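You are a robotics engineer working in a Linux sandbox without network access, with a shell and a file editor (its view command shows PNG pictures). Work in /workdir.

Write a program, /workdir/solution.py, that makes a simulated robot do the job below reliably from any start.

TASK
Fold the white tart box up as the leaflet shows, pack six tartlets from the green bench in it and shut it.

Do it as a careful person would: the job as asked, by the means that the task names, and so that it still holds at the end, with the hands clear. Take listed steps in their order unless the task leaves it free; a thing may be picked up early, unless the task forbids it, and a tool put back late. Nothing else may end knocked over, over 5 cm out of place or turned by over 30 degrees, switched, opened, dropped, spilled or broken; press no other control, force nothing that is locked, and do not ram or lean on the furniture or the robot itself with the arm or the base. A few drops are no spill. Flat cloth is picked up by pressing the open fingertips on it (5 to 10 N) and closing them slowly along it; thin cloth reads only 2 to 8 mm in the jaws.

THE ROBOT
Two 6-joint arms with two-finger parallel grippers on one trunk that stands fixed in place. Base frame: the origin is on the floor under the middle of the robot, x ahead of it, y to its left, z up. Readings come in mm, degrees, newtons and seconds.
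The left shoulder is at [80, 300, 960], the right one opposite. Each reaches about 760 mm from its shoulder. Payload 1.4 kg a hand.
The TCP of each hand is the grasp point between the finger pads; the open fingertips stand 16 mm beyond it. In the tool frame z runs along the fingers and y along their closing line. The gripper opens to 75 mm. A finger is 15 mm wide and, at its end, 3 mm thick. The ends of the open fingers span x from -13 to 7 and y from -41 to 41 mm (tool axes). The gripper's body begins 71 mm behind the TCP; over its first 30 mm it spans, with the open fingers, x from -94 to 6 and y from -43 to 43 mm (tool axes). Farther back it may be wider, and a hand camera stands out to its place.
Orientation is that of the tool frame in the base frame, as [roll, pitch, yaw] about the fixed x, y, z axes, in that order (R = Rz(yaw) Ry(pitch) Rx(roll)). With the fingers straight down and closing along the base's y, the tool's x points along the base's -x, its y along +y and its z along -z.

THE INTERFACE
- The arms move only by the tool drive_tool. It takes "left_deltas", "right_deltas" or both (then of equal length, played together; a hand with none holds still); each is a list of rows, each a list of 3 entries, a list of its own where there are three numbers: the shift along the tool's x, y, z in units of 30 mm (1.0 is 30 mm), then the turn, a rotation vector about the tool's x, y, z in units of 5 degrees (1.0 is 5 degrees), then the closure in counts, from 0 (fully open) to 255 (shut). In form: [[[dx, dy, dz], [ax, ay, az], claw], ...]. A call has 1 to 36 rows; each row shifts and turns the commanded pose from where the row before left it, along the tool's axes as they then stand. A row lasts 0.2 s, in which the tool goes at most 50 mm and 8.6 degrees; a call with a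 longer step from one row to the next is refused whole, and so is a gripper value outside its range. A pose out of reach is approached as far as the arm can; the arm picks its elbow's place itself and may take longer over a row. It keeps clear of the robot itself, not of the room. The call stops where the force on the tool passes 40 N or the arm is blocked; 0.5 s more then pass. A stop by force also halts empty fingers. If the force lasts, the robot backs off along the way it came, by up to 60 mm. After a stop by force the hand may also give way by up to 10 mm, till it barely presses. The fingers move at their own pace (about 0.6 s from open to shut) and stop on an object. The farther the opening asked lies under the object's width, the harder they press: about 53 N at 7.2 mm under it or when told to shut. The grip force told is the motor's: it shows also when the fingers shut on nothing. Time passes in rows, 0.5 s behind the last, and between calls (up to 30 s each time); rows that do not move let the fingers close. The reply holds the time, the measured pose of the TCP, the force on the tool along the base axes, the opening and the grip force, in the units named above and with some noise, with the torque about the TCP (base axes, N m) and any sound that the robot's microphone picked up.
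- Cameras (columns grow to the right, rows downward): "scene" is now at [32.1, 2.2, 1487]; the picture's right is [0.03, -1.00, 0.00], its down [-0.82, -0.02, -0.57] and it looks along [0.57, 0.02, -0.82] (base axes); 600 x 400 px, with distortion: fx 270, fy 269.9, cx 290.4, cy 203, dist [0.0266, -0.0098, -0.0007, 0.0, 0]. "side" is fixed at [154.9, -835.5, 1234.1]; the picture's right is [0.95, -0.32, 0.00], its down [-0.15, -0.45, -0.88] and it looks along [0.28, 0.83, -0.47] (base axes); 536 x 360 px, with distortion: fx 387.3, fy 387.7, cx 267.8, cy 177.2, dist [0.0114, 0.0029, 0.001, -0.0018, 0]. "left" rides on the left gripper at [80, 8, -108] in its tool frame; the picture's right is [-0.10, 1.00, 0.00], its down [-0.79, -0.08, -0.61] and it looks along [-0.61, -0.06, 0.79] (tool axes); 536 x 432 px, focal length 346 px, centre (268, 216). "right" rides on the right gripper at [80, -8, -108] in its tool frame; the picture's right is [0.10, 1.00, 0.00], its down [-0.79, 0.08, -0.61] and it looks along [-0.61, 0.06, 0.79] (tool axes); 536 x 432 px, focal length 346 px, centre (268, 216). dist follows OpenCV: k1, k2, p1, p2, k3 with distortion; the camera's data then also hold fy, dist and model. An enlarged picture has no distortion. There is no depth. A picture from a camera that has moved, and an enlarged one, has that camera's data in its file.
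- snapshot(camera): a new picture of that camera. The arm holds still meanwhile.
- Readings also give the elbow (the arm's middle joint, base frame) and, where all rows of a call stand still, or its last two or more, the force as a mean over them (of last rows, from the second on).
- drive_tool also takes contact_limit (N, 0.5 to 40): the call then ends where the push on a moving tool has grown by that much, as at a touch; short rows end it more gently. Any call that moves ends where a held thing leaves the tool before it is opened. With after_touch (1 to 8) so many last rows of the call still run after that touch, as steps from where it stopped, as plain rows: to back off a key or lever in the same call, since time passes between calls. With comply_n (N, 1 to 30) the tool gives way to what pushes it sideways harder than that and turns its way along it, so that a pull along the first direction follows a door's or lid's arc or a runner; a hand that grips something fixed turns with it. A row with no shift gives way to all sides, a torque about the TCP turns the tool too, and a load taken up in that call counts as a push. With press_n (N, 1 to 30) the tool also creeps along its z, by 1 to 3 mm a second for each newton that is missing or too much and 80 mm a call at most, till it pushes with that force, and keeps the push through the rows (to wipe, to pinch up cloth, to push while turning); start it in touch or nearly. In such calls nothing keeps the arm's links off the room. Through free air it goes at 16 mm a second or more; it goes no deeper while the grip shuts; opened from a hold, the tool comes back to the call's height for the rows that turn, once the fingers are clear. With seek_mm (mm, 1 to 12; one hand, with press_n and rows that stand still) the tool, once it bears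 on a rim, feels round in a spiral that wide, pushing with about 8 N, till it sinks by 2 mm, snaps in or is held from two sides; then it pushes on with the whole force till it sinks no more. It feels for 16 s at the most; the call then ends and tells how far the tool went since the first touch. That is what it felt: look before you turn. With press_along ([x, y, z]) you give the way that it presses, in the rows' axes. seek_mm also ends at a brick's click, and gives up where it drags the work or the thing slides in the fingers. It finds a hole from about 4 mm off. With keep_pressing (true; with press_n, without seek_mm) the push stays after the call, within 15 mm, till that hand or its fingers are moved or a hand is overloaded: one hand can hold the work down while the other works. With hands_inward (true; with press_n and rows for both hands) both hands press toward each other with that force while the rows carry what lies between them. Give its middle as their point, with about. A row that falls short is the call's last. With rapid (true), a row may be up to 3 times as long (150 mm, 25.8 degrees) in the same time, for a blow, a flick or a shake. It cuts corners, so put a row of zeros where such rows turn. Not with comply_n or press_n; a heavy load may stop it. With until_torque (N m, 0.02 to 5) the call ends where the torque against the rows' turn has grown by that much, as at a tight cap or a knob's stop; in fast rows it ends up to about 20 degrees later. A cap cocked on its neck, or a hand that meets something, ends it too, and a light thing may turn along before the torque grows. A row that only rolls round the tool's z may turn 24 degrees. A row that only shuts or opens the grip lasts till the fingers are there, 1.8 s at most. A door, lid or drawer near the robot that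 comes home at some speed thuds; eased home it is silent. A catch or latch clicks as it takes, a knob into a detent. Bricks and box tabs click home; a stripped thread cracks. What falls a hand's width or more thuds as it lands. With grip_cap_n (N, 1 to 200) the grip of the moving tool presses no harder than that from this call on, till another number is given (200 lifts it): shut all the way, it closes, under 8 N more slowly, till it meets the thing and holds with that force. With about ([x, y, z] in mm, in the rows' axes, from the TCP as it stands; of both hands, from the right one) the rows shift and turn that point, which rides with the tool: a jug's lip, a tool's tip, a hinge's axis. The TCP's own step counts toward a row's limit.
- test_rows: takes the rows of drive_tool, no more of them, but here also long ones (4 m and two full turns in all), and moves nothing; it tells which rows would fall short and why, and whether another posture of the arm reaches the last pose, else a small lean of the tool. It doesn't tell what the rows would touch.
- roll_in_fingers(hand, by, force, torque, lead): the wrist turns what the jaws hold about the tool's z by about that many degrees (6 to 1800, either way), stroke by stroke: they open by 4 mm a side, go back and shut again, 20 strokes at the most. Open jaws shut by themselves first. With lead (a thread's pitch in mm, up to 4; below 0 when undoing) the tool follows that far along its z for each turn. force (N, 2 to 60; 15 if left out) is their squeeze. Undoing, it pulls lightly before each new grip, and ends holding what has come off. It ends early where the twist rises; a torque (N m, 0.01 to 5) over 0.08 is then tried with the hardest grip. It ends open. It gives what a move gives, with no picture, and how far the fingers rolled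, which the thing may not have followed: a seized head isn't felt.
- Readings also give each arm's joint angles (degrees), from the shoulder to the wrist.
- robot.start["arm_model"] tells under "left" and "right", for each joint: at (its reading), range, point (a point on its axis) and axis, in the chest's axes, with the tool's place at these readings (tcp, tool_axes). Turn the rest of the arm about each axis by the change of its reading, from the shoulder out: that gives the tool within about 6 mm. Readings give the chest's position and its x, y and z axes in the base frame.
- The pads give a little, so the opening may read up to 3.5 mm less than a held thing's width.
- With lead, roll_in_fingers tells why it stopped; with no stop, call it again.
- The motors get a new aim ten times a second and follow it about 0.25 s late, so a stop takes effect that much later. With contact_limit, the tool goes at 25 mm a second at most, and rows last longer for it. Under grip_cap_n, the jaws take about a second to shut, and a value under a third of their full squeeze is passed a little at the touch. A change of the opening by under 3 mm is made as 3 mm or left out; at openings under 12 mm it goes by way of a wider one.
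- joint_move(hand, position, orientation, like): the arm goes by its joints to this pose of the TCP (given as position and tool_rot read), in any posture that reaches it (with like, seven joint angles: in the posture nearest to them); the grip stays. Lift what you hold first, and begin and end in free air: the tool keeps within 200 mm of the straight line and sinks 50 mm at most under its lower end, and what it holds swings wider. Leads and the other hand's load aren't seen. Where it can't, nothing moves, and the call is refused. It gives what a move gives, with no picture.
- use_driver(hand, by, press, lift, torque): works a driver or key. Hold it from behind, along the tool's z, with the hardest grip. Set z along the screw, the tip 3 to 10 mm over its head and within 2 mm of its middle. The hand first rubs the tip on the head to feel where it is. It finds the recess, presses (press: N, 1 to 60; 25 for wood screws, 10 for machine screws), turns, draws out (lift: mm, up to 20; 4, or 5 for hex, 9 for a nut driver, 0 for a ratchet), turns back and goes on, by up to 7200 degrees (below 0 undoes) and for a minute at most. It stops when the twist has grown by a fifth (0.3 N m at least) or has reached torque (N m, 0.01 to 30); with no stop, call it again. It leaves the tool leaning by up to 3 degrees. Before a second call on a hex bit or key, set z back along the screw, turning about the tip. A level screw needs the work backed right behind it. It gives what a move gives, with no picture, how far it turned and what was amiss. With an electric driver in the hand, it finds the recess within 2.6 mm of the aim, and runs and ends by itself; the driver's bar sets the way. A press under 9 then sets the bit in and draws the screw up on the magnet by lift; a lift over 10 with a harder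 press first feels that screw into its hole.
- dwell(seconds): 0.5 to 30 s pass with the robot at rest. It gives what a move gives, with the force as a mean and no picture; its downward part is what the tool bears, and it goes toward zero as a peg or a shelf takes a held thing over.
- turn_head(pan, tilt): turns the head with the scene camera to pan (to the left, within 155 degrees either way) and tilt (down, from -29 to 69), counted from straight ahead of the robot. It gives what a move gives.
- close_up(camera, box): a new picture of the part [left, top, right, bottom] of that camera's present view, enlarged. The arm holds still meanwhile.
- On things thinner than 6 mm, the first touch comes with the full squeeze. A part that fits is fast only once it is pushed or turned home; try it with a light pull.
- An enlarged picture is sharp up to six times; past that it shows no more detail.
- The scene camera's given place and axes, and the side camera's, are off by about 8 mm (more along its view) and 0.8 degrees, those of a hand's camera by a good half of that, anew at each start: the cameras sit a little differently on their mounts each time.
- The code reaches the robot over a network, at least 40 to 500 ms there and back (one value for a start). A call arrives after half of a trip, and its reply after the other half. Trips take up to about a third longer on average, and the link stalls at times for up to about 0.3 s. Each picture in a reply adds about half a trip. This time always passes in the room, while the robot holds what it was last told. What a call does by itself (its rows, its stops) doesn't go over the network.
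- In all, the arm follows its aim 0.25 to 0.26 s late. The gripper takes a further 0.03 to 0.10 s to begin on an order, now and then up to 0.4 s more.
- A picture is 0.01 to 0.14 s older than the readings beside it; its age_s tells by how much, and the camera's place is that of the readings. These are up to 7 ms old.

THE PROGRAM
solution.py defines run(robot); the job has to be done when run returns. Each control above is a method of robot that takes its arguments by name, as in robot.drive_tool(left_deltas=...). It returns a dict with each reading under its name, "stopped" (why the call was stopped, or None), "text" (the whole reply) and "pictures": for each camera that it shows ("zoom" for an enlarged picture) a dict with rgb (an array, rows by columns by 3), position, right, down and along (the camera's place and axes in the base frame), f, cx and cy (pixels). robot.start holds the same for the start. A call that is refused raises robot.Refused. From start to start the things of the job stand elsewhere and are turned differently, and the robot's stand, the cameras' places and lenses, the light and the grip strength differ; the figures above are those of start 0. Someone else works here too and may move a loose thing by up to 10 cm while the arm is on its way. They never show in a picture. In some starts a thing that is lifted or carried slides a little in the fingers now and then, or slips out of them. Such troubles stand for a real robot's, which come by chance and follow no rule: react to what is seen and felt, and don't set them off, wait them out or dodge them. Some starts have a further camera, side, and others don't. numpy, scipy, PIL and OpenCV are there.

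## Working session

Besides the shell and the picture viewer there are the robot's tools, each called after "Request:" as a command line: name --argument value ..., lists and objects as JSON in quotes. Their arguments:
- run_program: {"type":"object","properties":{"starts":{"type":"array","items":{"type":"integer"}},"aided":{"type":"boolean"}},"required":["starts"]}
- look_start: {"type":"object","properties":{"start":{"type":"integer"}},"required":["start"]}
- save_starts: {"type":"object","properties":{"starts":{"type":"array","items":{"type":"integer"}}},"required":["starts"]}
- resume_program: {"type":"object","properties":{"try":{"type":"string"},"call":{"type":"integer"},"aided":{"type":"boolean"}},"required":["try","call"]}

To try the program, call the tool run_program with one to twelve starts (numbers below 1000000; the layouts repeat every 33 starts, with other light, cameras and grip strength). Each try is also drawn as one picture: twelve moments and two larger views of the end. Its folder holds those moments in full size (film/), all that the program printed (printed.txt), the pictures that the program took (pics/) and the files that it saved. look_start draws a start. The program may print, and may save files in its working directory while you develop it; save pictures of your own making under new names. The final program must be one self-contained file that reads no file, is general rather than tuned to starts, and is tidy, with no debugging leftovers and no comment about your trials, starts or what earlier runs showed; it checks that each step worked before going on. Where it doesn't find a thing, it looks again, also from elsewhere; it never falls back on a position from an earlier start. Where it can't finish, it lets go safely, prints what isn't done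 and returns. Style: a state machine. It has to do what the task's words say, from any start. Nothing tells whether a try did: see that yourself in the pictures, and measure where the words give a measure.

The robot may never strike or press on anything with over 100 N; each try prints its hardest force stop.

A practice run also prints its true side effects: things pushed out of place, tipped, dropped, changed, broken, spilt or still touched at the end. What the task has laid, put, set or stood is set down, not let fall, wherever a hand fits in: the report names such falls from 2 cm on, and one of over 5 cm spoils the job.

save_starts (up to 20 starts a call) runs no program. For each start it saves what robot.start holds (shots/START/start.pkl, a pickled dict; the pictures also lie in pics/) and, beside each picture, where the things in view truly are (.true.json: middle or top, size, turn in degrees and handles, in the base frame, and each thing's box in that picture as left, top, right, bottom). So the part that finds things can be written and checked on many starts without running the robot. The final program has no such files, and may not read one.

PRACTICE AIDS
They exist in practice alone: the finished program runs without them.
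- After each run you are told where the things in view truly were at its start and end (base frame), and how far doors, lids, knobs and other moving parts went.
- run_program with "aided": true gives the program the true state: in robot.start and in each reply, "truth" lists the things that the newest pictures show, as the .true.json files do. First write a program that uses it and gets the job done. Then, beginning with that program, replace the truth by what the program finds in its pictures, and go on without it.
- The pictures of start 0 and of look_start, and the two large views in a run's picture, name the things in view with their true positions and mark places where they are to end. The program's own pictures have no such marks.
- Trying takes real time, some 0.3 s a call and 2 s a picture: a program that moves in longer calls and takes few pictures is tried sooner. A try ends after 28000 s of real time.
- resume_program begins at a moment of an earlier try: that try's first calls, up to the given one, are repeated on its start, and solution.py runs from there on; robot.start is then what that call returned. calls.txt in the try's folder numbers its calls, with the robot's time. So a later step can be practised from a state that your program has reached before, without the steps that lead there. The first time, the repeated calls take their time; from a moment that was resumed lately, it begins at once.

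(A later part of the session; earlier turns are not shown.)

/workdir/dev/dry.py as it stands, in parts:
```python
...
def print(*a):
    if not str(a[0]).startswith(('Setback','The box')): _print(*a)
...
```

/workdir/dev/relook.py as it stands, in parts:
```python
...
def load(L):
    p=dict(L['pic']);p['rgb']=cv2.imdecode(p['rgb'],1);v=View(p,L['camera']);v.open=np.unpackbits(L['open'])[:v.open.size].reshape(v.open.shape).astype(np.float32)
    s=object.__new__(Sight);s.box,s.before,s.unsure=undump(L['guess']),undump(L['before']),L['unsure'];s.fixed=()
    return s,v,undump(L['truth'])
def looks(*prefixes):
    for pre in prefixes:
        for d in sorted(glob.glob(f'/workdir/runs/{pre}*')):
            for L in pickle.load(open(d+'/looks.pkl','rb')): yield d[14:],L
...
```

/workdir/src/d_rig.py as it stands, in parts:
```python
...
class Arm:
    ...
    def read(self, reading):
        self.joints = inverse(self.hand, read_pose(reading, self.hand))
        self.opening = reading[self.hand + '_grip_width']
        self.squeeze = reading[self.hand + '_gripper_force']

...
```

```bash
cd /workdir; cat src/h_pack.py src/i_shut.py
```

```text
# ------------------------------------------------------------------ the tartlets

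SLOTS = np.array([(x, y, 0.) for x in (-57, 57, 0) for y in (-26, 31)])
TARTLET_GRIP = 4
BENCH_WIDTH, TRAY_WIDTH, HOLD_WIDTH, GRIP_WIDTH = 68., 55., 47., 42.3
TRAY_TILTS, BENCH_TILTS = (0, 8, 16, 24), (0, 8, 16, 24, 31, 38, 43, 46, 48.5, 50)


def round_tartlet(spot, ground, tilt, way):
    """The hand's pose round a tartlet: the fingers lean out by tilt along the heading way, and close level."""
    z = heading(way) * sin(tilt) - UP * cos(tilt)
    height = 3 + TIP * cos(tilt) + 7 * sin(tilt)
    return pose([*spot, ground + 14] - z * (height - 14) / cos(tilt), frame(z, -heading(way)))


def holds_tartlet(arm):
    return arm.squeeze > .6 and arm.opening < 52


def hand_gap(arm, T, width, things):
    """The gap between things and an arm whose fingers are taken as the tapering plates that they are."""
    x, y, z = apply(invert(T), things[:, :3]).T
    out = np.abs(y) - width / 2
    heel, thickness = np.interp(z, [-56, -45, TIP], [-97, -64, -9]), np.interp(z, [-60, -15, TIP], [26, 7, 3])
    fingers = np.max([z - TIP, -71 - z, x - 7, .72 * (heel - x), -out, out - thickness], 0) - things[:, 3]
    return min(fingers.min(), gap_between(arm.balls(T, width)[FINGER_BALLS:], things))


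class Packing(Folding):
    """Moving tartlets: out of the blank's way, and into the tray."""

    def on_floor(self, spot):
        return apply(invert(self.box.place), [*spot, BENCH])[:2]

    def in_tray(self, spot):
        return self.locked() and (np.abs(self.on_floor(spot)) < (100, 76)).all()

    def ground(self, spot):
        return BENCH + CARD * self.in_tray(spot)

    def opening_at(self, spot):
        return TRAY_WIDTH if self.in_tray(spot) else BENCH_WIDTH

    def slots(self):
        return apply(self.box.place, SLOTS)[:, :2]

    def seated(self, spot):
        return cdist([spot], self.slots()).min() < 14

    def in_the_way(self, spot, margin=0):
        x, y = self.work_places()[0][:2, 3]
        return spot[0] < x + 230 + margin and spot[1] < y + 260 + margin

    def around(self, tartlets):
        """Balls on the box and on these tartlets."""
        rims = [apply(self.box.panel(name), RIM_POINT[RIM_PANEL == index]) for index, name in enumerate(NAMES)]
        card = np.vstack(rims + [self.box.points()])
        card = card[card[:, 2] > BENCH + 8]
        return np.vstack([np.c_[card, np.full(len(card), 2.)], tartlet_balls(tartlets) - [0, 0, 0, 2]])

    def others(self, spot):
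        return [other for other in self.tartlets if other is not spot]

    def plan_hold(self, arm, spot, tilt, width, things):
        """The room that the hand has round a tartlet at spot, and its best heading there."""
        other, ground = self.other(arm), self.ground(spot)
        things = things[np.linalg.norm(things[:, :2] - spot, axis=1) < 260]

        def room(way):
            path = [shift(z=z) @ round_tartlet(spot, ground, tilt, way) for z in (0, 25, 65)]
            least = min(arm.leeway(path, width, other), 8)
            return least if least < 0 or not len(things) else min(least, *(hand_gap(arm, T, width, things) * .7 for T in path))

        outward = bearing(spot - arm_base(arm.hand)[:2])
        return max((room(outward + swing) - abs(swing) / 400, outward + swing) for swing in range(-110, 111, 10))

    def plan_transfer(self, spot, targets, others):
        """The arm, tilt and headings with which a tartlet is best taken past others to one of the targets; None if there are none."""
        things, plans = self.around(others), []
        for arm in self.left, self.right:
            for tilt in TRAY_TILTS if any(map(self.in_tray, [spot, *targets])) else BENCH_TILTS:
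                room, way = self.plan_hold(arm, spot, tilt, self.opening_at(spot), things)
                for rank, target in enumerate(targets if room > 1 else []):
                    room_there, way_there = self.plan_hold(arm, target, tilt, HOLD_WIDTH, things)
                    if room_there > (3.5 if self.in_tray(target) else 1):
                        plans.append((min(room + 2, room_there, 7) - tilt / 30 - rank / 3, (arm, tilt, spot, way, target, way_there)))
        for _, plan in sorted(plans, key=lambda plan: -plan[0])[:12]:
            with suppress(Setback):
                self.carrying_path(*plan, things)
                return plan
        return None

    def free_spots(self, spot, gap):
        """Places on the bench that are this far from the box and well clear of the other tartlets."""
        grid = np.array([(x, y) for x in np.arange(self.edge + 42, 600, 18) for y in np.arange(-60, 420, 18.)])
        free = (cdist(grid, self.box.points()[:, :2]).min(1) > gap) & (cdist(grid, self.others(spot) + [(0, 0)]).min(1) > 78)
        return [place for place in grid[free] if self.on_bench(place, 36)]

    def carrying_path(self, arm, tilt, spot, way, target, way_there, things):
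        """Poses from spot to target, each between them as low as lets the hand and the tartlet pass well over the things."""
        start, goal = round_tartlet(spot, self.ground(spot), tilt, way), round_tartlet(target, self.ground(target) + 1, tilt, way_there)
        other, load = self.other(arm), tartlet_balls([spot], self.ground(spot))
        load[:, :3] = apply(invert(start), load[:, :3])
        line = [blend(start, goal, t) for t in np.linspace(0, 1, int(apart(start, goal)[0] / 14) + 2)]

        def gap(T):
            return min(hand_gap(arm, T, HOLD_WIDTH, things), gap_between(np.c_[apply(T, load[:, :3]), load[:, 3]], things))

        def lift(T):
            for least in 15, 10:
                for z in range(16, 135, 4):
                    if arm.room(shift(z=z) @ T, HOLD_WIDTH, other) > .8 and gap(shift(z=z) @ T) > least:
                        return z
            raise Setback('there is no clear way for the tartlet')

        path = [shift(z=z) @ T for z, T in zip(maximum_filter1d([lift(T) for T in line], 5), line)]
        if arm.leeway(path, HOLD_WIDTH, other) < .8 or min(map(gap, path)) < 8:
            raise Setback('there is no clear way for the tartlet')
        return [start] + path + [goal]

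    def sight_tartlet(self, arm, spot):
        """The foot of the tartlet that should be at spot, as the hand's own camera sees it."""
        (view, _), ground = self.hand_view(arm), self.ground(spot)
        seen = tartlets_in(view, spot[0] + np.arange(-70, 70.), spot[1] + np.arange(-70, 70.), ground)
        nearest = min(seen, key=lambda other: np.linalg.norm(other - spot), default=None)
        if nearest is None or np.linalg.norm(nearest - spot) > 18:
            raise Setback('the tartlet is not where it was')
        return tartlet_fit(view, np.r_[nearest, ground], 1)

    def sight_load(self, arm, foot):
        """The foot of the tartlet between the jaws, which should be at foot."""
        view, _ = self.hand_view(arm)
        for side in 1, -1:
            finger = [(x, side * (arm.opening / 2 + y), z) for x, y, z in ((7, -2, TIP + 2), (-13, -2, TIP + 2), (7, 8, TIP), (-60, -2, -45), (7, 30, -45))]
            cv2.fillConvexPoly(view.open, cv2.convexHull(view.project(apply(arm.pose, finger)).astype(np.int32)), 0)
        return tartlet_fit(view, foot, 2)

    def lower(self, arm, T):
        """Lets the hand down to T, with a stop just above it to work off the joints' lag. There their lead is taken away, or they would creep."""
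        self.move(arm, [shift(z=max(arm.aim[2, 3] - T[2, 3] - 4, 18)) @ T, shift(z=5) @ T], step=7)
        self.settle(arm, 3)
        self.move(arm, T, step=3)
        if arm.pose[2, 3] - T[2, 3] > 2:
            self.settle(arm, 1)
        arm.way[:] = 0

    def transfer(self, arm, tilt, spot, way, target, way_there):
        """Picks a tartlet up with a light grip, carries it low and sets it down."""
        log('transfer', arm.hand, tilt, spot, way, target, way_there)
        things, hover = self.around(self.others(spot)), round_tartlet(spot, self.ground(spot), tilt, way)
        self.reach(arm, shift(z=62 if self.in_tray(spot) else 42) @ hover, self.opening_at(spot))
        self.settle(arm)
        foot = self.sight_tartlet(arm, spot)
        log(' sight', foot - np.r_[spot, self.ground(spot)])
        start, *path, goal = self.carrying_path(arm, tilt, foot[:2], way, target, way_there, things)
        self.lower(arm, round_tartlet(foot[:2], foot[2], tilt, way))
        self.move(arm, [(arm.aim, width) for width in (53, 49.5, 46, GRIP_WIDTH)], rest=6, grip_cap_n=TARTLET_GRIP)
        self.show(arm, 'picked')
        if not holds_tartlet(arm):
            raise Setback('the jaws did not close on the tartlet')
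        load = apply(invert(arm.pose), foot) * [1, 0, 1]
        arm.way_down = path[-1:] + [goal]
        self.move(arm, path, step=16, twist=5)
        self.settle(arm)
        if not holds_tartlet(arm):
            raise Setback('the tartlet slipped out')
        arm.way_down = path[::-1] + [start]
        self.confirm()
        slide = (self.sight_load(arm, apply(arm.pose, load)) - apply(arm.pose, load)) * [1, 1, 0]
        load += arm.pose[:3, :3].T @ slide * np.clip(np.linalg.norm(slide) / 10, .5, 1)
        log(' load', load, slide)
        arm.way_down = shift(*np.r_[target, self.ground(target) + 1] - apply(goal, load)) @ goal
        self.lower(arm, arm.way_down)
        self.show(arm, 'set')
        self.let_go(arm, TRAY_WIDTH, 62 * UP)
        self.show(arm, 'left')

    def vacancies(self, slots, others):
        """Where a tartlet can go: at each of these slots that is empty, or a little beside it if one of the others stands close."""
        others = others + [(0, 0)]
        empty = [slot for slot in slots if cdist([slot], others).min() > 38]
        steps = [self.box.place[:2, :2] @ (x, y) for x in range(-9, 10, 3) for y in range(-9, 10, 3)]
        places = [max((slot + step for step in steps),
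                      key=lambda place: min(cdist([place], others).min(), 56) - np.linalg.norm(place - slot) / 3) for slot in empty]
        return [place for place in places if cdist([place], others).min() > 50]

    def plan_room(self, margin=0):
        """A transfer of a tartlet from where the box is to be folded to a free part of the bench, or None."""
        for spot in sorted((spot for spot in self.tartlets if self.in_the_way(spot, margin)), key=lambda spot: -spot[1]):
            free = [place for place in self.free_spots(spot, 80) if not self.in_the_way(place, 35)]
            free.sort(key=lambda place: np.linalg.norm(place - spot) / 3 + abs(np.linalg.norm(place - arm_base('left')[:2]) - 400))
            if plan := self.plan_transfer(spot, free[:30:5], self.others(spot)):
                return plan
        return None

    def make_room(self):
        if not (plan := self.plan_room()):
            raise Setback('no hand can take the tartlets out of the way')
        self.transfer(*plan)

    def with_room(self, step):
        """Takes a step of the folding, unless a tartlet has come into its way and has to be moved first."""
        if plan := self.plan_room(-25):
            self.transfer(*plan)
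        else:
            step()

    def plan_packing(self):
        """Makes sure that a hand fits at each slot once the slots before it are filled."""
        for count, slot in enumerate(self.slots()):
            things = self.around(self.slots()[:count])
            if not any(self.plan_hold(arm, slot, tilt, HOLD_WIDTH, things)[0] > 4 for arm in (self.right, self.left) for tilt in TRAY_TILTS[::-1]):
                raise Setback('no pose of the hand will do for packing')

    def plan_relay(self, spot, targets, others):
        """A transfer to a place on the bench from where the tartlet can be taken on to one of the targets."""
        free = sorted(self.free_spots(spot, 62), key=lambda place: np.linalg.norm(place - arm_base('right')[:2] - (200, 0)))
        for place in free[:12:3]:
            if (plan := self.plan_transfer(spot, [place], others)) and self.plan_transfer(place, targets, others):
                return plan
        return None

    def pack_next(self):
        """Puts one more tartlet into the tray, at first into its corners; one that is too far off is first brought nearer."""
        loose = sorted((spot for spot in self.tartlets if not self.seated(spot)),
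                       key=lambda spot: (not self.in_tray(spot), np.linalg.norm(spot - arm_base('right')[:2])))
        for slots in self.slots()[:4], self.slots():
            for planner in self.plan_transfer, self.plan_relay:
                for spot in loose:
                    targets = self.vacancies(slots, self.others(spot))
                    if targets and (plan := planner(spot, targets, self.others(spot))):
                        return self.transfer(*plan)
        raise Setback('no hand can bring another tartlet to the box')

# ------------------------------------------------------------------ shutting

SHUT = {'back wall': 89, 'lid': 91, 'flap': 88}
TILTED = {'back wall': 90, 'lid': 60}
AJAR = {'back wall': 50, 'lid': 38, 'flap': 66}
# Ways of a hand's inner fingertip: inward of a wall's crease, height, tilt, opening.
BACKING = [(-45, 70, 60, 0), (-20, 41, 60, 0), (-4, 39, 60, 0)]
PRESS_HOME = [(40, 74, 20, 29), (39, 74, 3, 33), (34, 66, 3, 44), (32, 58, 3, 44), (32, 51, 3, 44)]


def lid_slope(box):
    return 180 - box.angles['back wall'] - box.angles['lid']


def over_the_lid(last):
    """The way of the fingertip that comes up from behind the lid and turns it to this angle."""
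    return [(-205, 130, 45, 56), (-150, 80, 45, 56), (-80, 90, 45, 56)] + [
        (45 * sin(a) - 4.4 * cos(a), 49.6 + 45 * cos(a) + 4.4 * sin(a), 45, 56) for a in last * np.array([0, .21, .43, .64, .83, 1, 1])]


def from_front(box, name, point):
    """How far inward of the front crease, and how high, a point is that is given along a panel from its crease."""
    x, _, z = apply(invert(box.crease('front wall')) @ box.crease(name) @ spin([0, -1, 0], box.angles[name]), point)
    return np.array([-x, z])


def on_flap(box, angle):
    """Where a fingertip holds the flap at this angle."""
    return from_front(box.bent({'flap': angle}), 'flap', [27, 0, -CARD / 2])


def trailing(tip, width):
    """The point of a hand's way at which its outer fingertip is at tip."""
    return (*(tip + width * sin(45)), 45, width)


def lowering(box, tip):
    """The way on which the outer fingertip goes down with the lid, from tip to just over the front wall's top."""
    hinge = from_front(box, 'lid', [0, 0, 0])
    radius = np.linalg.norm(tip - hinge)
    return [trailing(np.array([hinge[0] - np.sqrt(radius ** 2 - (z - hinge[1]) ** 2), z]), 30) for z in np.linspace(tip[1], 53, 8)]


class Shutting(Packing):
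    """The right hand pushes the lid over. The left one, astride the lid's end, steers the flap in behind the front wall."""

    def tips(self, wall, points, choice):
        return [(self.box.crease(wall) @ leading_tip(*point, *choice), point[3]) for point in points]

    def plan_tips(self, arm, wall, points, rival=None):
        """Where along a wall, with which lean and which way round a hand best goes through these points."""
        def score(choice):
            room = arm.leeway(self.tips(wall, points, choice), None, rival)
            return min(room, 10) - .1 * abs(choice[1]) - .05 * abs(choice[0]) if room > 3 else None

        return best([(along, lean, flip) for along in (0, -30, 30) for lean in (0, -12, 12, -24, 24, -36, 36) for flip in (1, -1)],
                    score, 'shutting the lid')

    def plan_shut(self):
        """The right hand's way over the lid, the left one's way to back the front wall, and its choice for the flap."""
        way, tilted = over_the_lid(70 - max(self.box.angles['lid'], 0) / 5), self.box.bent(TILTED)
        pushing = self.tips('back wall', way, self.plan_tips(self.right, 'back wall', way))
        backing = self.tips('front wall', BACKING, self.plan_tips(self.left, 'front wall', BACKING, self.right.sweep(pushing, None)))
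        points = [trailing(on_flap(tilted, angle), 37) for angle in (10, 45, 120)] + lowering(tilted, on_flap(tilted, 115))[::7] + PRESS_HOME
        return pushing, backing, self.plan_tips(self.left, 'front wall', points, self.right.sweep(pushing[-1:], None))

    def push_lid_over(self, pushing, backing):
        """Leaves the lid about 30 degrees open under one right fingertip, with the other one behind the back wall."""
        left, right, onward = self.left, self.right, -self.box.crease('back wall')[:3, 0]
        self.approach(left, backing[0][0], backing[1][0], 0)
        self.move(left, backing[2], step=6)
        self.reach(right, *pushing[0])
        self.expect(self.box.bent(AJAR), 'back wall', 'lid')
        self.move(right, pushing[1:3], step=15)
        self.move(right, pushing[3], step=15, push=2 * onward)
        self.move(left, left.aim, push=-2 * onward)
        self.track(right, pushing[4:], 7, step=8)
        self.move(right, right.aim, push=right.push - onward * (right.push @ onward - .5))
        self.move(left, backing[0], push=(0, 0, 0), rest=0)
        self.show(right, 'over')
        self.box, self.before = self.box.bent(TILTED), None

    def slope_lid(self):
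        """Brings the lid to a slope at which the flap can swing in over the front wall."""
        for _ in range(4):
            self.expect(self.box, *LID)
            self.look()
            slope = lid_slope(self.box)
            if 20 < slope < 36:
                return
            self.move(self.right, shift(z=np.clip((30 - slope) / 1.5, -8, 8)) @ self.right.aim, step=3)
        raise Setback('the lid does not stand as it should')

    def tuck_flap(self, choice):
        """Folds the flap under, and lowers the lid till the flap is behind the front wall."""
        left, box = self.left, self.box
        tips = [on_flap(box, angle) for angle in np.linspace(min(box.angles['flap'], 70) - 16, 112, 9)]
        (first, width), *arc = self.tips('front wall', [trailing(tip, 37) for tip in tips], choice)
        self.approach(left, first @ shift(z=-25), first, width, confirm=False)
        self.track(left, arc, 8, step=6, yielding=True)
        self.show(left, 'under')
        way = self.tips('front wall', lowering(box, tips[-1]), choice)
        self.move(left, way[:1], yielding=True)
        self.track(left, way[1:], 10, step=6, rest=0, yielding=True)
        for _ in range(4):
            if left.pose[2, 3] - left.aim[2, 3] > 2.5:
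                self.track(left, way[-1:], 10, yielding=True)
        self.show(left, 'tuck')
        if left.pose[2, 3] - left.aim[2, 3] > 7:
            raise Setback('the flap did not go in behind the front wall')
        self.move(left, self.tips('front wall', PRESS_HOME[:2], choice), step=8, push=(0, 0, 0), yielding=True)
        self.show(left, 'turned')

    def press_home(self, choice):
        """Presses the lid down till it is level with the walls, and lets its crease settle there."""
        left = self.left
        *way, (near, width), (home, _) = self.tips('front wall', PRESS_HOME[2:], choice)
        self.move(left, way + [(near, width)], step=8, yielding=True)
        for depth in range(2, 26, 2):
            if left.pose[2, 3] < home[2, 3] + 1:
                break
            self.move(left, shift(z=-depth) @ near, yielding=True)
        self.show(left, 'pressed')
        self.take(self.robot.dwell(seconds=15))

    def press_lid(self):
        """Finishes a lid whose flap is in."""
        choice = self.plan_tips(self.left, 'front wall', PRESS_HOME[2:])
        (T, width), = self.tips('front wall', PRESS_HOME[2:3], choice)
        self.approach(self.left, shift(z=60) @ T, shift(z=25) @ T, width)
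        self.expect(self.box.bent(SHUT), *LID)
        self.press_home(choice)
        self.release(self.left)

    def shut(self):
        if lid_slope(self.box) < 15:
            return self.press_lid()
        if not self.ready(self.plan_shut, self.packing_places(), SIDES, tolerance=70, lift=0):
            return
        pushing, backing, choice = self.plan_shut()
        log('shut', choice)
        self.push_lid_over(pushing, backing)
        try:
            self.slope_lid()
            self.mark('lid')
            self.tuck_flap(choice)
            self.press_home(choice)
            self.move(self.right, self.right.aim @ shift(z=-50), push=(0, 0, 0), yielding=True)
            self.release(self.left)
        finally:
            self.box, self.before = self.box.bent(AJAR), None
            self.expect(self.box.bent(SHUT), *LID)

    def pack(self):
        """Packs where the box can also be shut."""
        def plan():
            return self.plan_packing(), self.plan_shut()

        if any(map(self.in_tray, self.tartlets)) and alike(self.box.place, self.packed_at, 30):
            self.pack_next()
        elif self.ready(plan, self.packing_places(), SIDES, lift=0):
            self.packed_at = self.box.place
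            self.pack_next()
```

```bash
cd /workdir; printf 'class X(Lab,Job):\n    def main(s): s.work()\n' > dev/x.py; cat dev/lab.py; cat dev/relook.py; cat dev/f.sh dev/last.sh dev/mk.sh; cat dev/final.py
```

```text
import pickle,zlib,time
LOG = open('log.txt', 'w')
np.set_printoptions(precision=1, suppress=True, linewidth=200)
def log(*a):
    if not a: return
    print(*[round(float(x),1) if isinstance(x,(float,np.floating)) else x for x in a], file=LOG); LOG.flush()
RESUME=None;TRACE=12
def short(k): return ''.join(x[0] for x in k.split())
class Counter:
    def __init__(s,robot,n): s._r=robot; s.n=n; s.start=robot.start; s.Refused=robot.Refused; s.known={}; s.B=None; s.tilt=0; s.tarts=[]; s.t=0; s.note(robot.start)
    def note(s,r):
        s.t=r.get('time',s.t)
        for t in r.get('truth',[]):
            if 'now' in t and 'tart box' in t['name']:
                s.known[t['name'][15:].replace('right','near').replace('left','far').replace('lid wing','wing').replace('lid flap','flap').replace('tuck ','')]=t['now']
            if t['name']=='white tart box': s.B=pose([t['centre'][0],t['centre'][1],750],turn(UP,t['yaw'])) if t['tilt']<6 else pose(t['centre'],turn(UP,t['yaw'])@turn([1,0,0],t['tilt']))@shift(z=-1.4); s.tilt=t['tilt']
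        ta=[t['centre']+[t['tilt']] for t in r.get('truth',[]) if t['name']=='tartlet']
        if ta: s.tarts=ta
        if r.get('stopped'): log('  !!',r['stopped'][:150])
        for l in r.get('text','').split('\n'):
            if any(k in l for k in('sound','hear','click','short','thud')): log('  !!',l[:160])
    def __getattr__(s,k):
        f=getattr(s._r,k)
        def g(**kw):
            s.n+=1; B=s.B; r=f(**kw); s.note(r)
            if 'pictures' in r and r['pictures']: s.pic=list(r['pictures'].values())[0]
            if B is not None and np.linalg.norm(s.B[:3,3]-B[:3,3])>TRACE: log('  ~moved',(s.B[:2,3]-B[:2,3]).round(),k,where())
            return r
        return g
def where(tb=None):
    import traceback
    return [f.name+':'+str(f.lineno) for f in (traceback.extract_tb(tb) if tb else traceback.extract_stack()) if f.name not in('g','send','move','run','main','<module>','withdraw','where','<lambda>','work') and 'solution' in f.filename][-3:]
KINDS=('Arm','Box','Lens')
def dump(o):
    if type(o).__name__ in KINDS: return (type(o).__name__,{k:dump(v) for k,v in o.__dict__.items()})
    return o
def undump(o):
    if isinstance(o,tuple) and len(o)==2 and isinstance(o[0],str) and o[0] in KINDS:
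        x=object.__new__(globals()[o[0]]); x.__dict__.update({k:undump(v) for k,v in o[1].items()}); return x
    return o
class Lab:
    "mixin for experiments: compares with the truth, marks for resuming"
    G=np.eye(4);verbose=False;watch=()
    def __init__(s,robot):
        s.marks={};s.looks=[];s.t0=time.time()
        if RESUME:
            d=pickle.loads(zlib.decompress(RESUME[1])); s.robot=Counter(robot,RESUME[0]); s.robot.known,s.robot.B,s.robot.tarts=d.pop('_truth')
            s.__dict__.update({k:undump(v) for k,v in d.items()}); s.reading=robot.start
        else: super().__init__(Counter(robot,0))
    def mark(s,name):
        d={k:dump(v) for k,v in s.__dict__.items() if k not in('robot','marks','reading','looks','result','t0','verbose','watch','setbacks','sightings')}; d['_truth']=(s.robot.known,s.robot.B,s.robot.tarts)
        s.marks[s.robot.n]=(s.robot.n,zlib.compress(pickle.dumps(d))); pickle.dump(s.marks,open('marks.pkl','wb')); log(f'@{s.robot.n}',name,f't={s.robot.t:.0f}/{time.time()-s.t0:.0f}')
    def trouble(s,e):
        log('SETBACK',str(e)[:110],where(e.__traceback__),s.truth());s.setbacks=getattr(s,'setbacks',0)+1
        if s.setbacks>s.patience: raise SystemExit('patience')
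    patience=5
    def truth(s):
        R=s.robot
        if R.B is None: return ''
        return f"box{R.B[:2,3].round()} y{bearing(R.B[:,0])%360:.0f} t{R.tilt:.0f} "+' '.join(f"{short(k)}={v:.0f}" for k,v in R.known.items() if (k in s.unsure or k in s.watch))
    def show(s,arm,tag=''):
        B=invert(s.box.place if s.robot.B is None else s.G@s.robot.B); M=arm.pose; w=arm.opening
        if tag in('picked','set','left'):
            t=np.array(s.robot.tarts);p=apply(s.G,t[:,:3]);i=np.linalg.norm(p-M[:3,3],axis=1).argmin();H=frame(UP,-M[:3,0])
            return log('   >',tag,'tart-tcp',H.T@(p[i]-M[:3,3]),'in box',apply(B,p[i]).round(),'tilt',t[i,3],'err',H.T@(M[:3,3]-arm.aim[:3,3]),'w',w,'g',s.reading[arm.hand+'_gripper_force'])
        log('   >',tag,arm.hand[0],'tips',apply(B@M,[0,w/2,16]).round(),apply(B@M,[0,-w/2,16]).round() if w>4 else '','err',(B[:3,:3]@(M[:3,3]-arm.aim[:3,3])).round(),'F',(B[:3,:3]@s.reading[arm.hand+'_ft_force']).round(),'w',w,'g',round(s.reading[arm.hand+'_gripper_force']),s.truth())
    def note(s,arm,error,band):
        open('settle.txt','a').write(' '.join(map(str,[SIGN[arm.hand],*np.r_[arm.goal,error,band,arm.way,arm.trim.ravel()].round(2)]))+'\n')
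    def adjust(s):
        super().adjust()
        if s.robot.B is not None: s.G=s.box.place@invert(s.robot.B)
    def report(s,view,box,agreed,shown,lifted):
        R=s.robot;T=None if R.B is None else Box(s.G@R.B,dict(R.known))
        pic={**R.pic,'rgb':cv2.imencode('.png',R.pic['rgb'])[1]}
        s.looks.append(dict(n=R.n,pic=pic,camera=view.camera,open=np.packbits(view.open>0),guess=dump(s.box),before=dump(s.before),unsure=s.unsure,lifted=lifted,truth=dump(T),found=dump(box)))
        pickle.dump(s.looks,open('looks.pkl','wb'))
        names=[k for k in NAMES if k in s.unsure or (T and abs(T.angles[k]-box.angles[k])>(4,8)[k in('wall top','inner wall')])]
        log(f' {"conf" if lifted=="confirm" else "look"}{R.n} {agreed/(shown+10):.2f}',box.place[:2,3].round(),round(bearing(box.place[:,0])%360),'e',offset(T.place,box.place)[[0,1,5]].round() if T else '',
            ' '.join(f"{short(k)}={box.angles[k]:.0f}"+(f"({T.angles[k]:.0f})" if T else '') for k in names))

def run(robot):
    s=X(robot)
    try: s.main()
    except (Exception,SystemExit) as e: log('FAILED',repr(e)[:200],where(e.__traceback__))
# offline re-evaluation of saved looks: relook.py [-show n] run-prefixes
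exec(open('/workdir/dev/vis.py').read())
exec(open('/workdir/dev/lab.py').read().replace("open('log.txt', 'w')","sys.stdout"))
def load(L):
    p=dict(L['pic']);p['rgb']=cv2.imdecode(p['rgb'],1);v=View(p,L['camera']);v.open=np.unpackbits(L['open'])[:v.open.size].reshape(v.open.shape).astype(np.float32)
    s=object.__new__(Sight);s.box,s.before,s.unsure=undump(L['guess']),undump(L['before']),L['unsure'];s.fixed=()
    return s,v,undump(L['truth'])
def looks(*prefixes):
    for pre in prefixes:
        for d in sorted(glob.glob(f'/workdir/runs/{pre}*')):
            for L in pickle.load(open(d+'/looks.pkl','rb')): yield d[14:],L
def redo(L):
    s,v,T=load(L);lifted=L['lifted'] is True
    return s,v,T,max((s.match(v,g,28,(-4,0,4),lifted) for g in (s.box,s.before) if g),key=lambda f:f[0])
if __name__=='__main__' and len(sys.argv)>1:
    errs=[]
    for d,L in looks(*sys.argv[1:]):
        if L['lifted']=='confirm' or not L['unsure'] or L['truth'] is None: continue
        s,v,T,(a,sh,b)=redo(L)
        if apart(T.place,s.box.place)[0]>60 and a<0: continue
        e=[(short(k),round(b.angles[k]),round(T.angles[k])) for k in s.unsure];errs+=[abs(x-y) for _,x,y in e]
        if max(abs(x-y) for _,x,y in e)>2: print(d,L['n'],f'{a/(sh+10):.2f}',e)
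    print(len(errs),np.mean(errs))
#!/bin/sh
# f.sh run_start from-regex to-regex [grep -v]
cd /workdir; sed 's/  */ /g; s/\[ /[/g; s/ \]/]/g; s/\.\([] ]\)/\1/g; s/ t0//; s/tips //' runs/$1/log.txt | awk -v a="$2" -v b="$3" '$0~a{p=1} p{print} p&&$0~b{exit}' | grep -v -E "^ conf|!! right hand would|!! left hand would${4:+|$4}" | cut -c1-${W:-160}
#!/bin/sh
# last.sh [run prefix] [grep -v pattern]
cd /workdir; r=${1:-$(ls runs | tail -1 | cut -c1-3)}; for d in runs/${r}*; do echo "== $d"; sed 's/  */ /g; s/\[ /[/g; s/ \]/]/g; s/\.\([] ]\)/\1/g' $d/log.txt | grep -v -E "${2:-^XXX}" | cut -c1-220; done
#!/bin/sh
# usage: mk.sh [run_start call]  -> builds solution.py from src + lab + x.py
cd /workdir; python3 - "$@" <<'PY'
import sys,pickle,glob
src=''.join(open(f).read() for f in sorted(glob.glob('src/[a-y]_*.py')))+open('dev/lab.py').read()
if len(sys.argv)>2:
    d=glob.glob(f'runs/{sys.argv[1]}*')[0];m=pickle.load(open(d+'/marks.pkl','rb'))[int(sys.argv[2])];src+=f'\nRESUME={m!r}\n';print(d[5:],m[0])
src+=open('dev/x.py').read();open('solution.py','w').write(src);compile(src,'solution.py','exec')
PY
"builds the final solution.py: src without the development hooks"
import glob,re
src=''.join(open(f).read().rstrip('\n')+'\n\n\n' for f in sorted(glob.glob('/workdir/src/[a-z]_*.py')))
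lines=[l for l in src.split('\n') if not re.match(r'\s*(log\(|self\.(show|mark|report|trouble|note)\(|self\.result = )',l)]
out=re.sub(r'\n{4,}','\n\n\n','\n'.join(lines)).rstrip('\n')+'\n'
compile(out,'solution.py','exec');open('/workdir/solution.py','w').write(out);print(len(out.split('\n')),'lines')
```

```bash
cd /workdir; for n in 15 16 17; do echo == $n; W=150 dev/f.sh 097_start$n "making room" "XXXX" | head -50; done
```

```text
== 15
@86 making room for the box t=170/185
prise near side -0.0 (0, 15, -1) 45
 > held r [106 2 -4] [158 1 -5] err [6 4 -2] F [0 2 26] w 51.6 g 10 box[423 -174] y180 ns=-0
 > tilted r [104 1 3] [135 1 34] err [1 3 0] F [8 0 17] w 44.4 g 12 box[423 -174] y180 ns=47
 look102 0.45 [423 -169] 180 e [-0 1 0] ns=18(19)
prise near side 18.0 (40, 0, -1) 45
 > held r [105 40 -2] [151 39 -4] err [2 1 -1] F [2 3 19] w 45.6 g 11 box[420 -173] y180 ns=19
 > tilted r [106 40 7] [131 39 33] err [-2 1 4] F [6 1 15] w 36.0 g 9 box[421 -173] y180 ns=72
 look119 0.44 [423 -168] 180 e [0 1 -1] ns=34(34)
fold near side 67.9 140 [30 0 15 -1]
 > pinch r [115 1 32] err [-3 -2 2] F [3 -1 -4] w 2.4 g 39 box[429 -171] y179 t1 ns=66
 ~moved [-49 -49] drive_tool ['with_room:1939', 'raise_side:1428']
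 > top r [82 -1 22] err [-7 -0 2] F [4 1 4] w 2.4 g 39 box[375 -219] y180 nfe=-4 ns=137 nbe=-4
 look135 0.42 [367 -215] 180 e [-1 1 -1] ns=50(82) nfe=-5(-1) nbe=-2(-1)
fold near side 84.2 145 [23 -40 15 -1]
 > pinch r [105 -40 23] err [1 1 -1] F [6 -2 1] w 2.1 g 50 box[367 -219] y180 ns=84
 > top r [85 -40 15] err [-8 -1 2] F [4 -1 4] w 2.1 g 50 box[374 -219] y179 nfe=-13 ns=142 nbe=-14
 look151 0.41 [365 -215] 180 e [-0 1 0] ns=52(83) nfe=-13(-1) nbe=-2(-1)
fold near side 76.4 145 [23 -40 15 -1]
 > pinch r [118 -36 22] err [1 -0 -2] F [5 -2 1] w 0.0 g 37 box[373 -217] y178 ns=85
SETBACK the jaws did not close on the near side ['with_room:1939', 'raise_side:1426', 'check_pinch:1213'] box[373 -217] y178 ns=85
 look163 0.41 [373 -212] 178 e [0 1 -0] ns=44(85) nfe=-12(-1)
fold near side 78.0 145 [23 -40 15 -1]
 > pinch r [118 -36 24] err [-1 -1 1] F [5 -1 1] w 0.0 g 39 box[383 -215] y176 ns=85
SETBACK the jaws did not close on the near side ['with_room:1939', 'raise_side:1426', 'check_pinch:1213'] box[383 -215] y176 ns=85
 look175 0.40 [383 -211] 176 e [0 1 0] ns=23(85) nfe=-12(-1)
fold near side 80.8 135 [35 0 0 1]
 > pinch r [111 -1 36] err [2 -1 -0] F [6 4 1] w 0.0 g 38 box[383 -215] y176 ns=85
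SETBACK the jaws did not close on the near side ['with_room:1939', 'raise_side:1426', 'check_pinch:1213'] box[383 -215] y176 ns=85
 look187 0.40 [382 -211] 176 e [0 0 0] ns=23(85) nfe=-13(-1)
fold near side 81.2 135 [35 0 0 1]
 > pinch r [112 2 35] err [2 2 -1] F [6 3 1] w 0.0 g 36 box[384 -215] y176 ns=85
SETBACK the jaws did not close on the near side ['with_room:1939', 'raise_side:1426', 'check_pinch:1213'] box[384 -215] y176 ns=85
 look199 0.40 [383 -211] 176 e [-0 0 0] ns=22(85) nfe=-13(-1)
prise near side 21.8 (0, 15, -1) 55
 > held r [98 2 -1] [138 2 -5] err [-7 2 -1] F [2 4 19] w 40.5 g 9 box[381 -215] y176 ns=83
 > tilted r [99 2 4] err [-15 2 -10] F [3 -1 13] w 2.7 g 17 box[380 -215] y176 ns=137
 ~moved [-15 -3] drive_tool ['with_room:1939', 'raise_side:1413', 'prise:1382']
 look216 0.40 [357 -212] 178 e [-0 1 0] ns=56(85) nfe=-14(-0)
fold near side 90.0 145 [23 -40 15 -1]
 > pinch r [103 -39 23] err [3 1 -1] F [5 -2 1] w 2.1 g 50 box[355 -215] y178 ns=91
 > top r [84 -39 16] err [-5 -0 3] F [5 -0 5] w 2.1 g 50 box[370 -218] y179 nfe=-14 ns=143 nbe=-14
 look232 0.42 [366 -215] 180 e [-1 1 -0] ns=52(83) nfe=-4(-1) nbe=-2(-1)
fold near side 85.7 145 [23 -40 15 -1]
 > pinch r [105 -31 19] err [8 2 -5] F [4 -2 2] w 2.1 g 50 box[359 -212] y180 ns=87
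 ~moved [13 2] drive_tool ['with_room:1939', 'raise_side:1429']
 > top r [87 -32 14] err [-1 0 0] F [4 -0 4] w 2.1 g 50 box[370 -211] y180 nfe=-16 ns=143 nbe=-17
 look248 0.41 [366 -211] 179 e [-0 1 -0] ns=51(82) nfe=-6(-5) nbe=-0(-5)
fold near side 85.1 145 [23 -40 15 -1]
 > pinch r [105 -39 23] err [1 0 -1] F [6 -2 0] w 2.1 g 50 box[367 -214] y179 ns=85
== 16
@200 making room for the box t=451/451
prise near side -0.3 (40, -15, -1) 50
 > held r [103 40 -1] [155 40 -3] err [3 -0 1] F [-0 -2 27] w 52.5 g 11 box[366 -342] y189 ns=-0
 > tilted r [104 42 3] [132 43 37] err [1 2 -0] F [8 1 17] w 44.2 g 13 box[367 -342] y189 ns=53
 look217 0.44 [380 -343] 189 e [0 -0 0] ns=23(24)
fold near side 81.2 135 [35 40 0 -1]
 > pinch r [112 41 40] err [-3 -0 3] F [5 -4 1] w 2.2 g 53 box[375 -340] y189 t1 ns=78
 ~moved [-7 127] drive_tool ['with_room:1939', 'raise_side:1428']
 ~moved [-14 -1] drive_tool ['with_room:1939', 'raise_side:1429']
 > top r [78 42 30] err [-2 1 5] F [6 -0 3] w 1.9 g 53 box[354 -214] y180 t1 nfe=-0 ns=134 nbe=-1
 ~moved [-14 0] drive_tool ['with_room:1939', 'raise_side:1432']
 look233 0.39 [358 -216] 180 e [0 -1 0] ns=11(80) nfe=-11(-0) nbe=1(-1)
SETBACK no pose of the hand will do for lifting the near side ['prise:1363', 'plan_prise:1357', 'best:531'] box[344 -214] y180 
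 look235 0.39 [358 -216] 180 e [0 -1 0] ns=11(80) nfe=-11(-0)
SETBACK no pose of the hand will do for lifting the near side ['prise:1363', 'plan_prise:1357', 'best:531'] box[344 -214] y180 
 look237 0.39 [358 -216] 180 e [0 -1 -0] ns=11(80) nfe=-11(-0)
SETBACK no pose of the hand will do for lifting the near side ['prise:1363', 'plan_prise:1357', 'best:531'] box[344 -214] y180 
 look239 0.39 [358 -216] 180 e [0 -1 0] ns=11(80) nfe=-12(-0)
SETBACK no pose of the hand will do for lifting the near side ['prise:1363', 'plan_prise:1357', 'best:531'] box[344 -214] y180 
 look241 0.39 [357 -216] 180 e [0 -1 0] ns=11(80) nfe=-12(-0)
SETBACK no pose of the hand will do for lifting the near side ['prise:1363', 'plan_prise:1357', 'best:531'] box[344 -214] y180 
FAILED SystemExit('patience') ['trouble:2277']
== 17
@83 making room for the box t=133/171
prise near side -0.2 (0, 15, -1) 45
 > held r [103 5 -3] [163 5 -6] err [5 5 -2] F [4 5 30] w 60.5 g 12 box[401 -122] y186 ns=0
 > tilted r [98 3 3] [103 3 8] err [-16 3 -15] F [5 1 13] w 6.9 g 0 box[399 -122] y186 ns=0
 look99 0.46 [403 -121] 187 e [-0 0 -1] ns=-1(0)
prise near side -0.7 (40, 0, -1) 45
 > held r [102 43 -3] [161 44 -6] err [2 3 -2] F [3 1 26] w 59.5 g 9 box[397 -122] y186 ns=0
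 > tilted r [99 41 2] [103 41 5] err [-17 1 -16] F [7 0 12] w 5.0 g 0 box[396 -122] y186 ns=0
 look116 0.45 [400 -121] 187 e [0 -0 -0] ns=-1(0)
prise near side -0.8 (40, 0, -1) 45
 > held r [100 44 -2] [158 44 -6] err [0 4 -2] F [4 1 26] w 58.5 g 12 box[394 -122] y186 ns=0
 > tilted r [98 42 2] [101 42 5] err [-19 2 -16] F [4 1 10] w 4.4 g 0 box[393 -122] y186 ns=1
 look133 0.45 [398 -122] 186 e [0 -1 -0] ns=-0(1)
prise near side -0.1 (0, 15, -1) 50
 > held r [102 6 -2] [157 6 -6] err [-0 5 -2] F [3 5 27] w 55.5 g 16 box[392 -122] y186 ns=1
 > tilted r [104 4 3] [126 4 27] err [-9 3 -6] F [5 1 16] w 32.5 g 0 box[396 -121] y186 ns=16
 look150 0.46 [401 -121] 186 e [-0 -1 -0] ns=16(16)
prise near side 16.0 (40, 0, -1) 45
 > held r [102 43 -0] [157 43 -3] err [1 4 0] F [4 3 21] w 54.7 g 12 box[395 -122] y186 ns=16
 > tilted r [105 42 3] [136 42 33] err [-2 3 -1] F [10 0 11] w 44.0 g 11 box[397 -122] y186 ns=60
 look167 0.45 [402 -122] 186 e [-0 -0 -1] ns=26(27)
fold near side 78.0 140 [35 0 15 -1]
 > pinch r [113 3 41] err [-5 -4 4] F [7 -2 1] w 2.6 g 20 box[405 -115] y185 t1 ns=74
 ~moved [-35 -94] drive_tool ['with_room:1939', 'raise_side:1428']
 > top r [79 2 26] err [-3 -2 3] F [6 -1 4] w 2.5 g 20 box[365 -210] y180 nfe=-3 ns=137 nbe=-3
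 look183 0.41 [366 -208] 180 e [-1 1 -1] ns=58(81) nfe=18(-1) nbe=-2(-1)
fold near side 81.9 140 [23 40 0 -1]
 > pinch r [108 39 25] err [-1 1 1] F [6 -2 0] w 2.0 g 57 box[363 -209] y180 ns=82
 > top r [87 39 18] err [-7 -1 3] F [7 1 4] w 2.1 g 57 box[367 -214] y180 nfe=-4 ns=138 nbe=-4
 ~moved [-19 0] drive_tool ['with_room:1939', 'raise_side:1432']
 look199 0.41 [363 -214] 180 e [-0 1 -1] ns=62(82) nfe=14(-1) nbe=-2(-1)
fold near side 86.0 140 [23 0 0 -1]
 > pinch r [106 -1 26] err [-3 1 2] F [6 -1 1] w 2.0 g 57 box[362 -214] y180 ns=85
 > top r [86 0 19] err [-9 0 4] F [5 -1 4] w 2.1 g 57 box[369 -214] y180 nfe=-4 ns=137 nbe=-4
 ~moved [-19 -2] drive_tool ['with_room:1939', 'raise_side:1432']
 look215 0.40 [362 -215] 179 e [-1 1 -1] ns=63(82) nfe=14(-1) nbe=12(-1)
fold near side 86.6 140 [23 0 0 -1]
 > pinch r [105 -2 26] err [-0 -2 2] F [6 -1 0] w 2.8 g 8 box[358 -215] y179 ns=86
 > top r [87 -2 19] err [-6 -2 5] F [6 0 4] w 3.0 g 9 box[366 -214] y180 nfe=-2 ns=136 nbe=-2
 ~moved [-18 -6] drive_tool ['with_room:1939', 'raise_side:1432']
 look231 0.41 [362 -218] 178 e [-1 1 -0] ns=55(82) nfe=10(-1) nbe=11(-1)
fold near side 89.1 140 [23 0 0 -1]
 > pinch r [104 -2 24] err [1 -0 0] F [6 -1 0] w 2.8 g 8 box[356 -221] y177 t2 ns=88
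 > top r [93 -2 14] err [-4 -0 -1] F [6 1 4] w 3.0 g 10 box[371 -218] y179 nfe=-2 ns=136 nbe=-2
 ~moved [-13 -1] drive_tool ['with_room:1939', 'raise_side:1432']
 look247 0.42 [365 -218] 179 e [-1 0 -0] ns=59(82) nfe=-4(-1) nbe=-3(-1)
fold near side 83.1 140 [23 0 0 -1]
 > pinch r [106 -1 25] err [-0 -1 1] F [6 -1 0] w 2.0 g 57 box[360 -219] y179 t1 ns=83
 > top r [88 1 17] err [-7 -0 2] F [6 -0 3] w 2.1 g 56 box[369 -215] y179 nfe=-4 ns=138 nbe=-5
 ~moved [-14 0] drive_tool ['with_room:1939', 'raise_side:1432']
```

```bash
cd /workdir; cat dev/vis.py; cat > /tmp/v1.py <<'E'
import sys;sys.argv=sys.argv[:1]
exec(open('/workdir/dev/relook.py').read())
ims=[]
for run,n in (('097_start15',135),('097_start16',233),('097_start17',183)):
    for d,L in looks(run):
        if L['n']==n:
            s,v,T=load(L);img=cv2.imdecode(L['pic']['rgb'],1);print(img.shape,v.camera[:3,3])
            ims.append(cv2.resize(img,(640,int(640*img.shape[0]/img.shape[1]))))
H=max(i.shape[0] for i in ims)
cv2.imwrite('/workdir/m.png',np.hstack([np.pad(i,((0,H-i.shape[0]),(0,0),(0,0))) for i in ims])[...,::-1])
E
python3 /tmp/v1.py
```

```text
import glob,sys,pickle,time,json
exec(''.join(open(f).read() for f in sorted(glob.glob('/workdir/src/[a-y]_*.py'))))
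np.set_printoptions(precision=1,suppress=True,linewidth=200)
def overlay(v,box,scale=1):
    im=np.clip(np.exp(v.colour)-8,0,255).astype(np.uint8)[...,::-1].copy();im=(im*(.6+.4*v.open[...,None])).astype(np.uint8)
    im=cv2.resize(im,None,fx=scale,fy=scale,interpolation=cv2.INTER_CUBIC);r=v.rims(box)
    for uv,d,w in zip(r['uv'],r['darkening'],r['weight']):
        cv2.circle(im,tuple(int(x) for x in ((uv+.5)*scale-.5).round()),1,{1:(0,0,255),-1:(255,0,0),0:(0,255,255)}[int(d)],-1)
    return im
def tile(ims,cols,out='/workdir/m.png'):
    H=max(i.shape[0] for i in ims);W=max(i.shape[1] for i in ims);M=np.zeros((H*((len(ims)+cols-1)//cols),W*min(cols,len(ims)),3),np.uint8)
    for k,i in enumerate(ims): M[k//cols*H:k//cols*H+i.shape[0],k%cols*W:k%cols*W+i.shape[1]]=i
    cv2.imwrite(out,M)
def loadpic(f):
    p=json.load(open(f[:-4]+'.json'));p['rgb']=cv2.imread(f)[...,::-1].copy();return p
(396, 600, 3) [  24.6   -3.6 1487.9]
(396, 600, 3) [  52.5   -6.8 1471. ]
(396, 600, 3) [  26.4  -11.6 1493.4]
```

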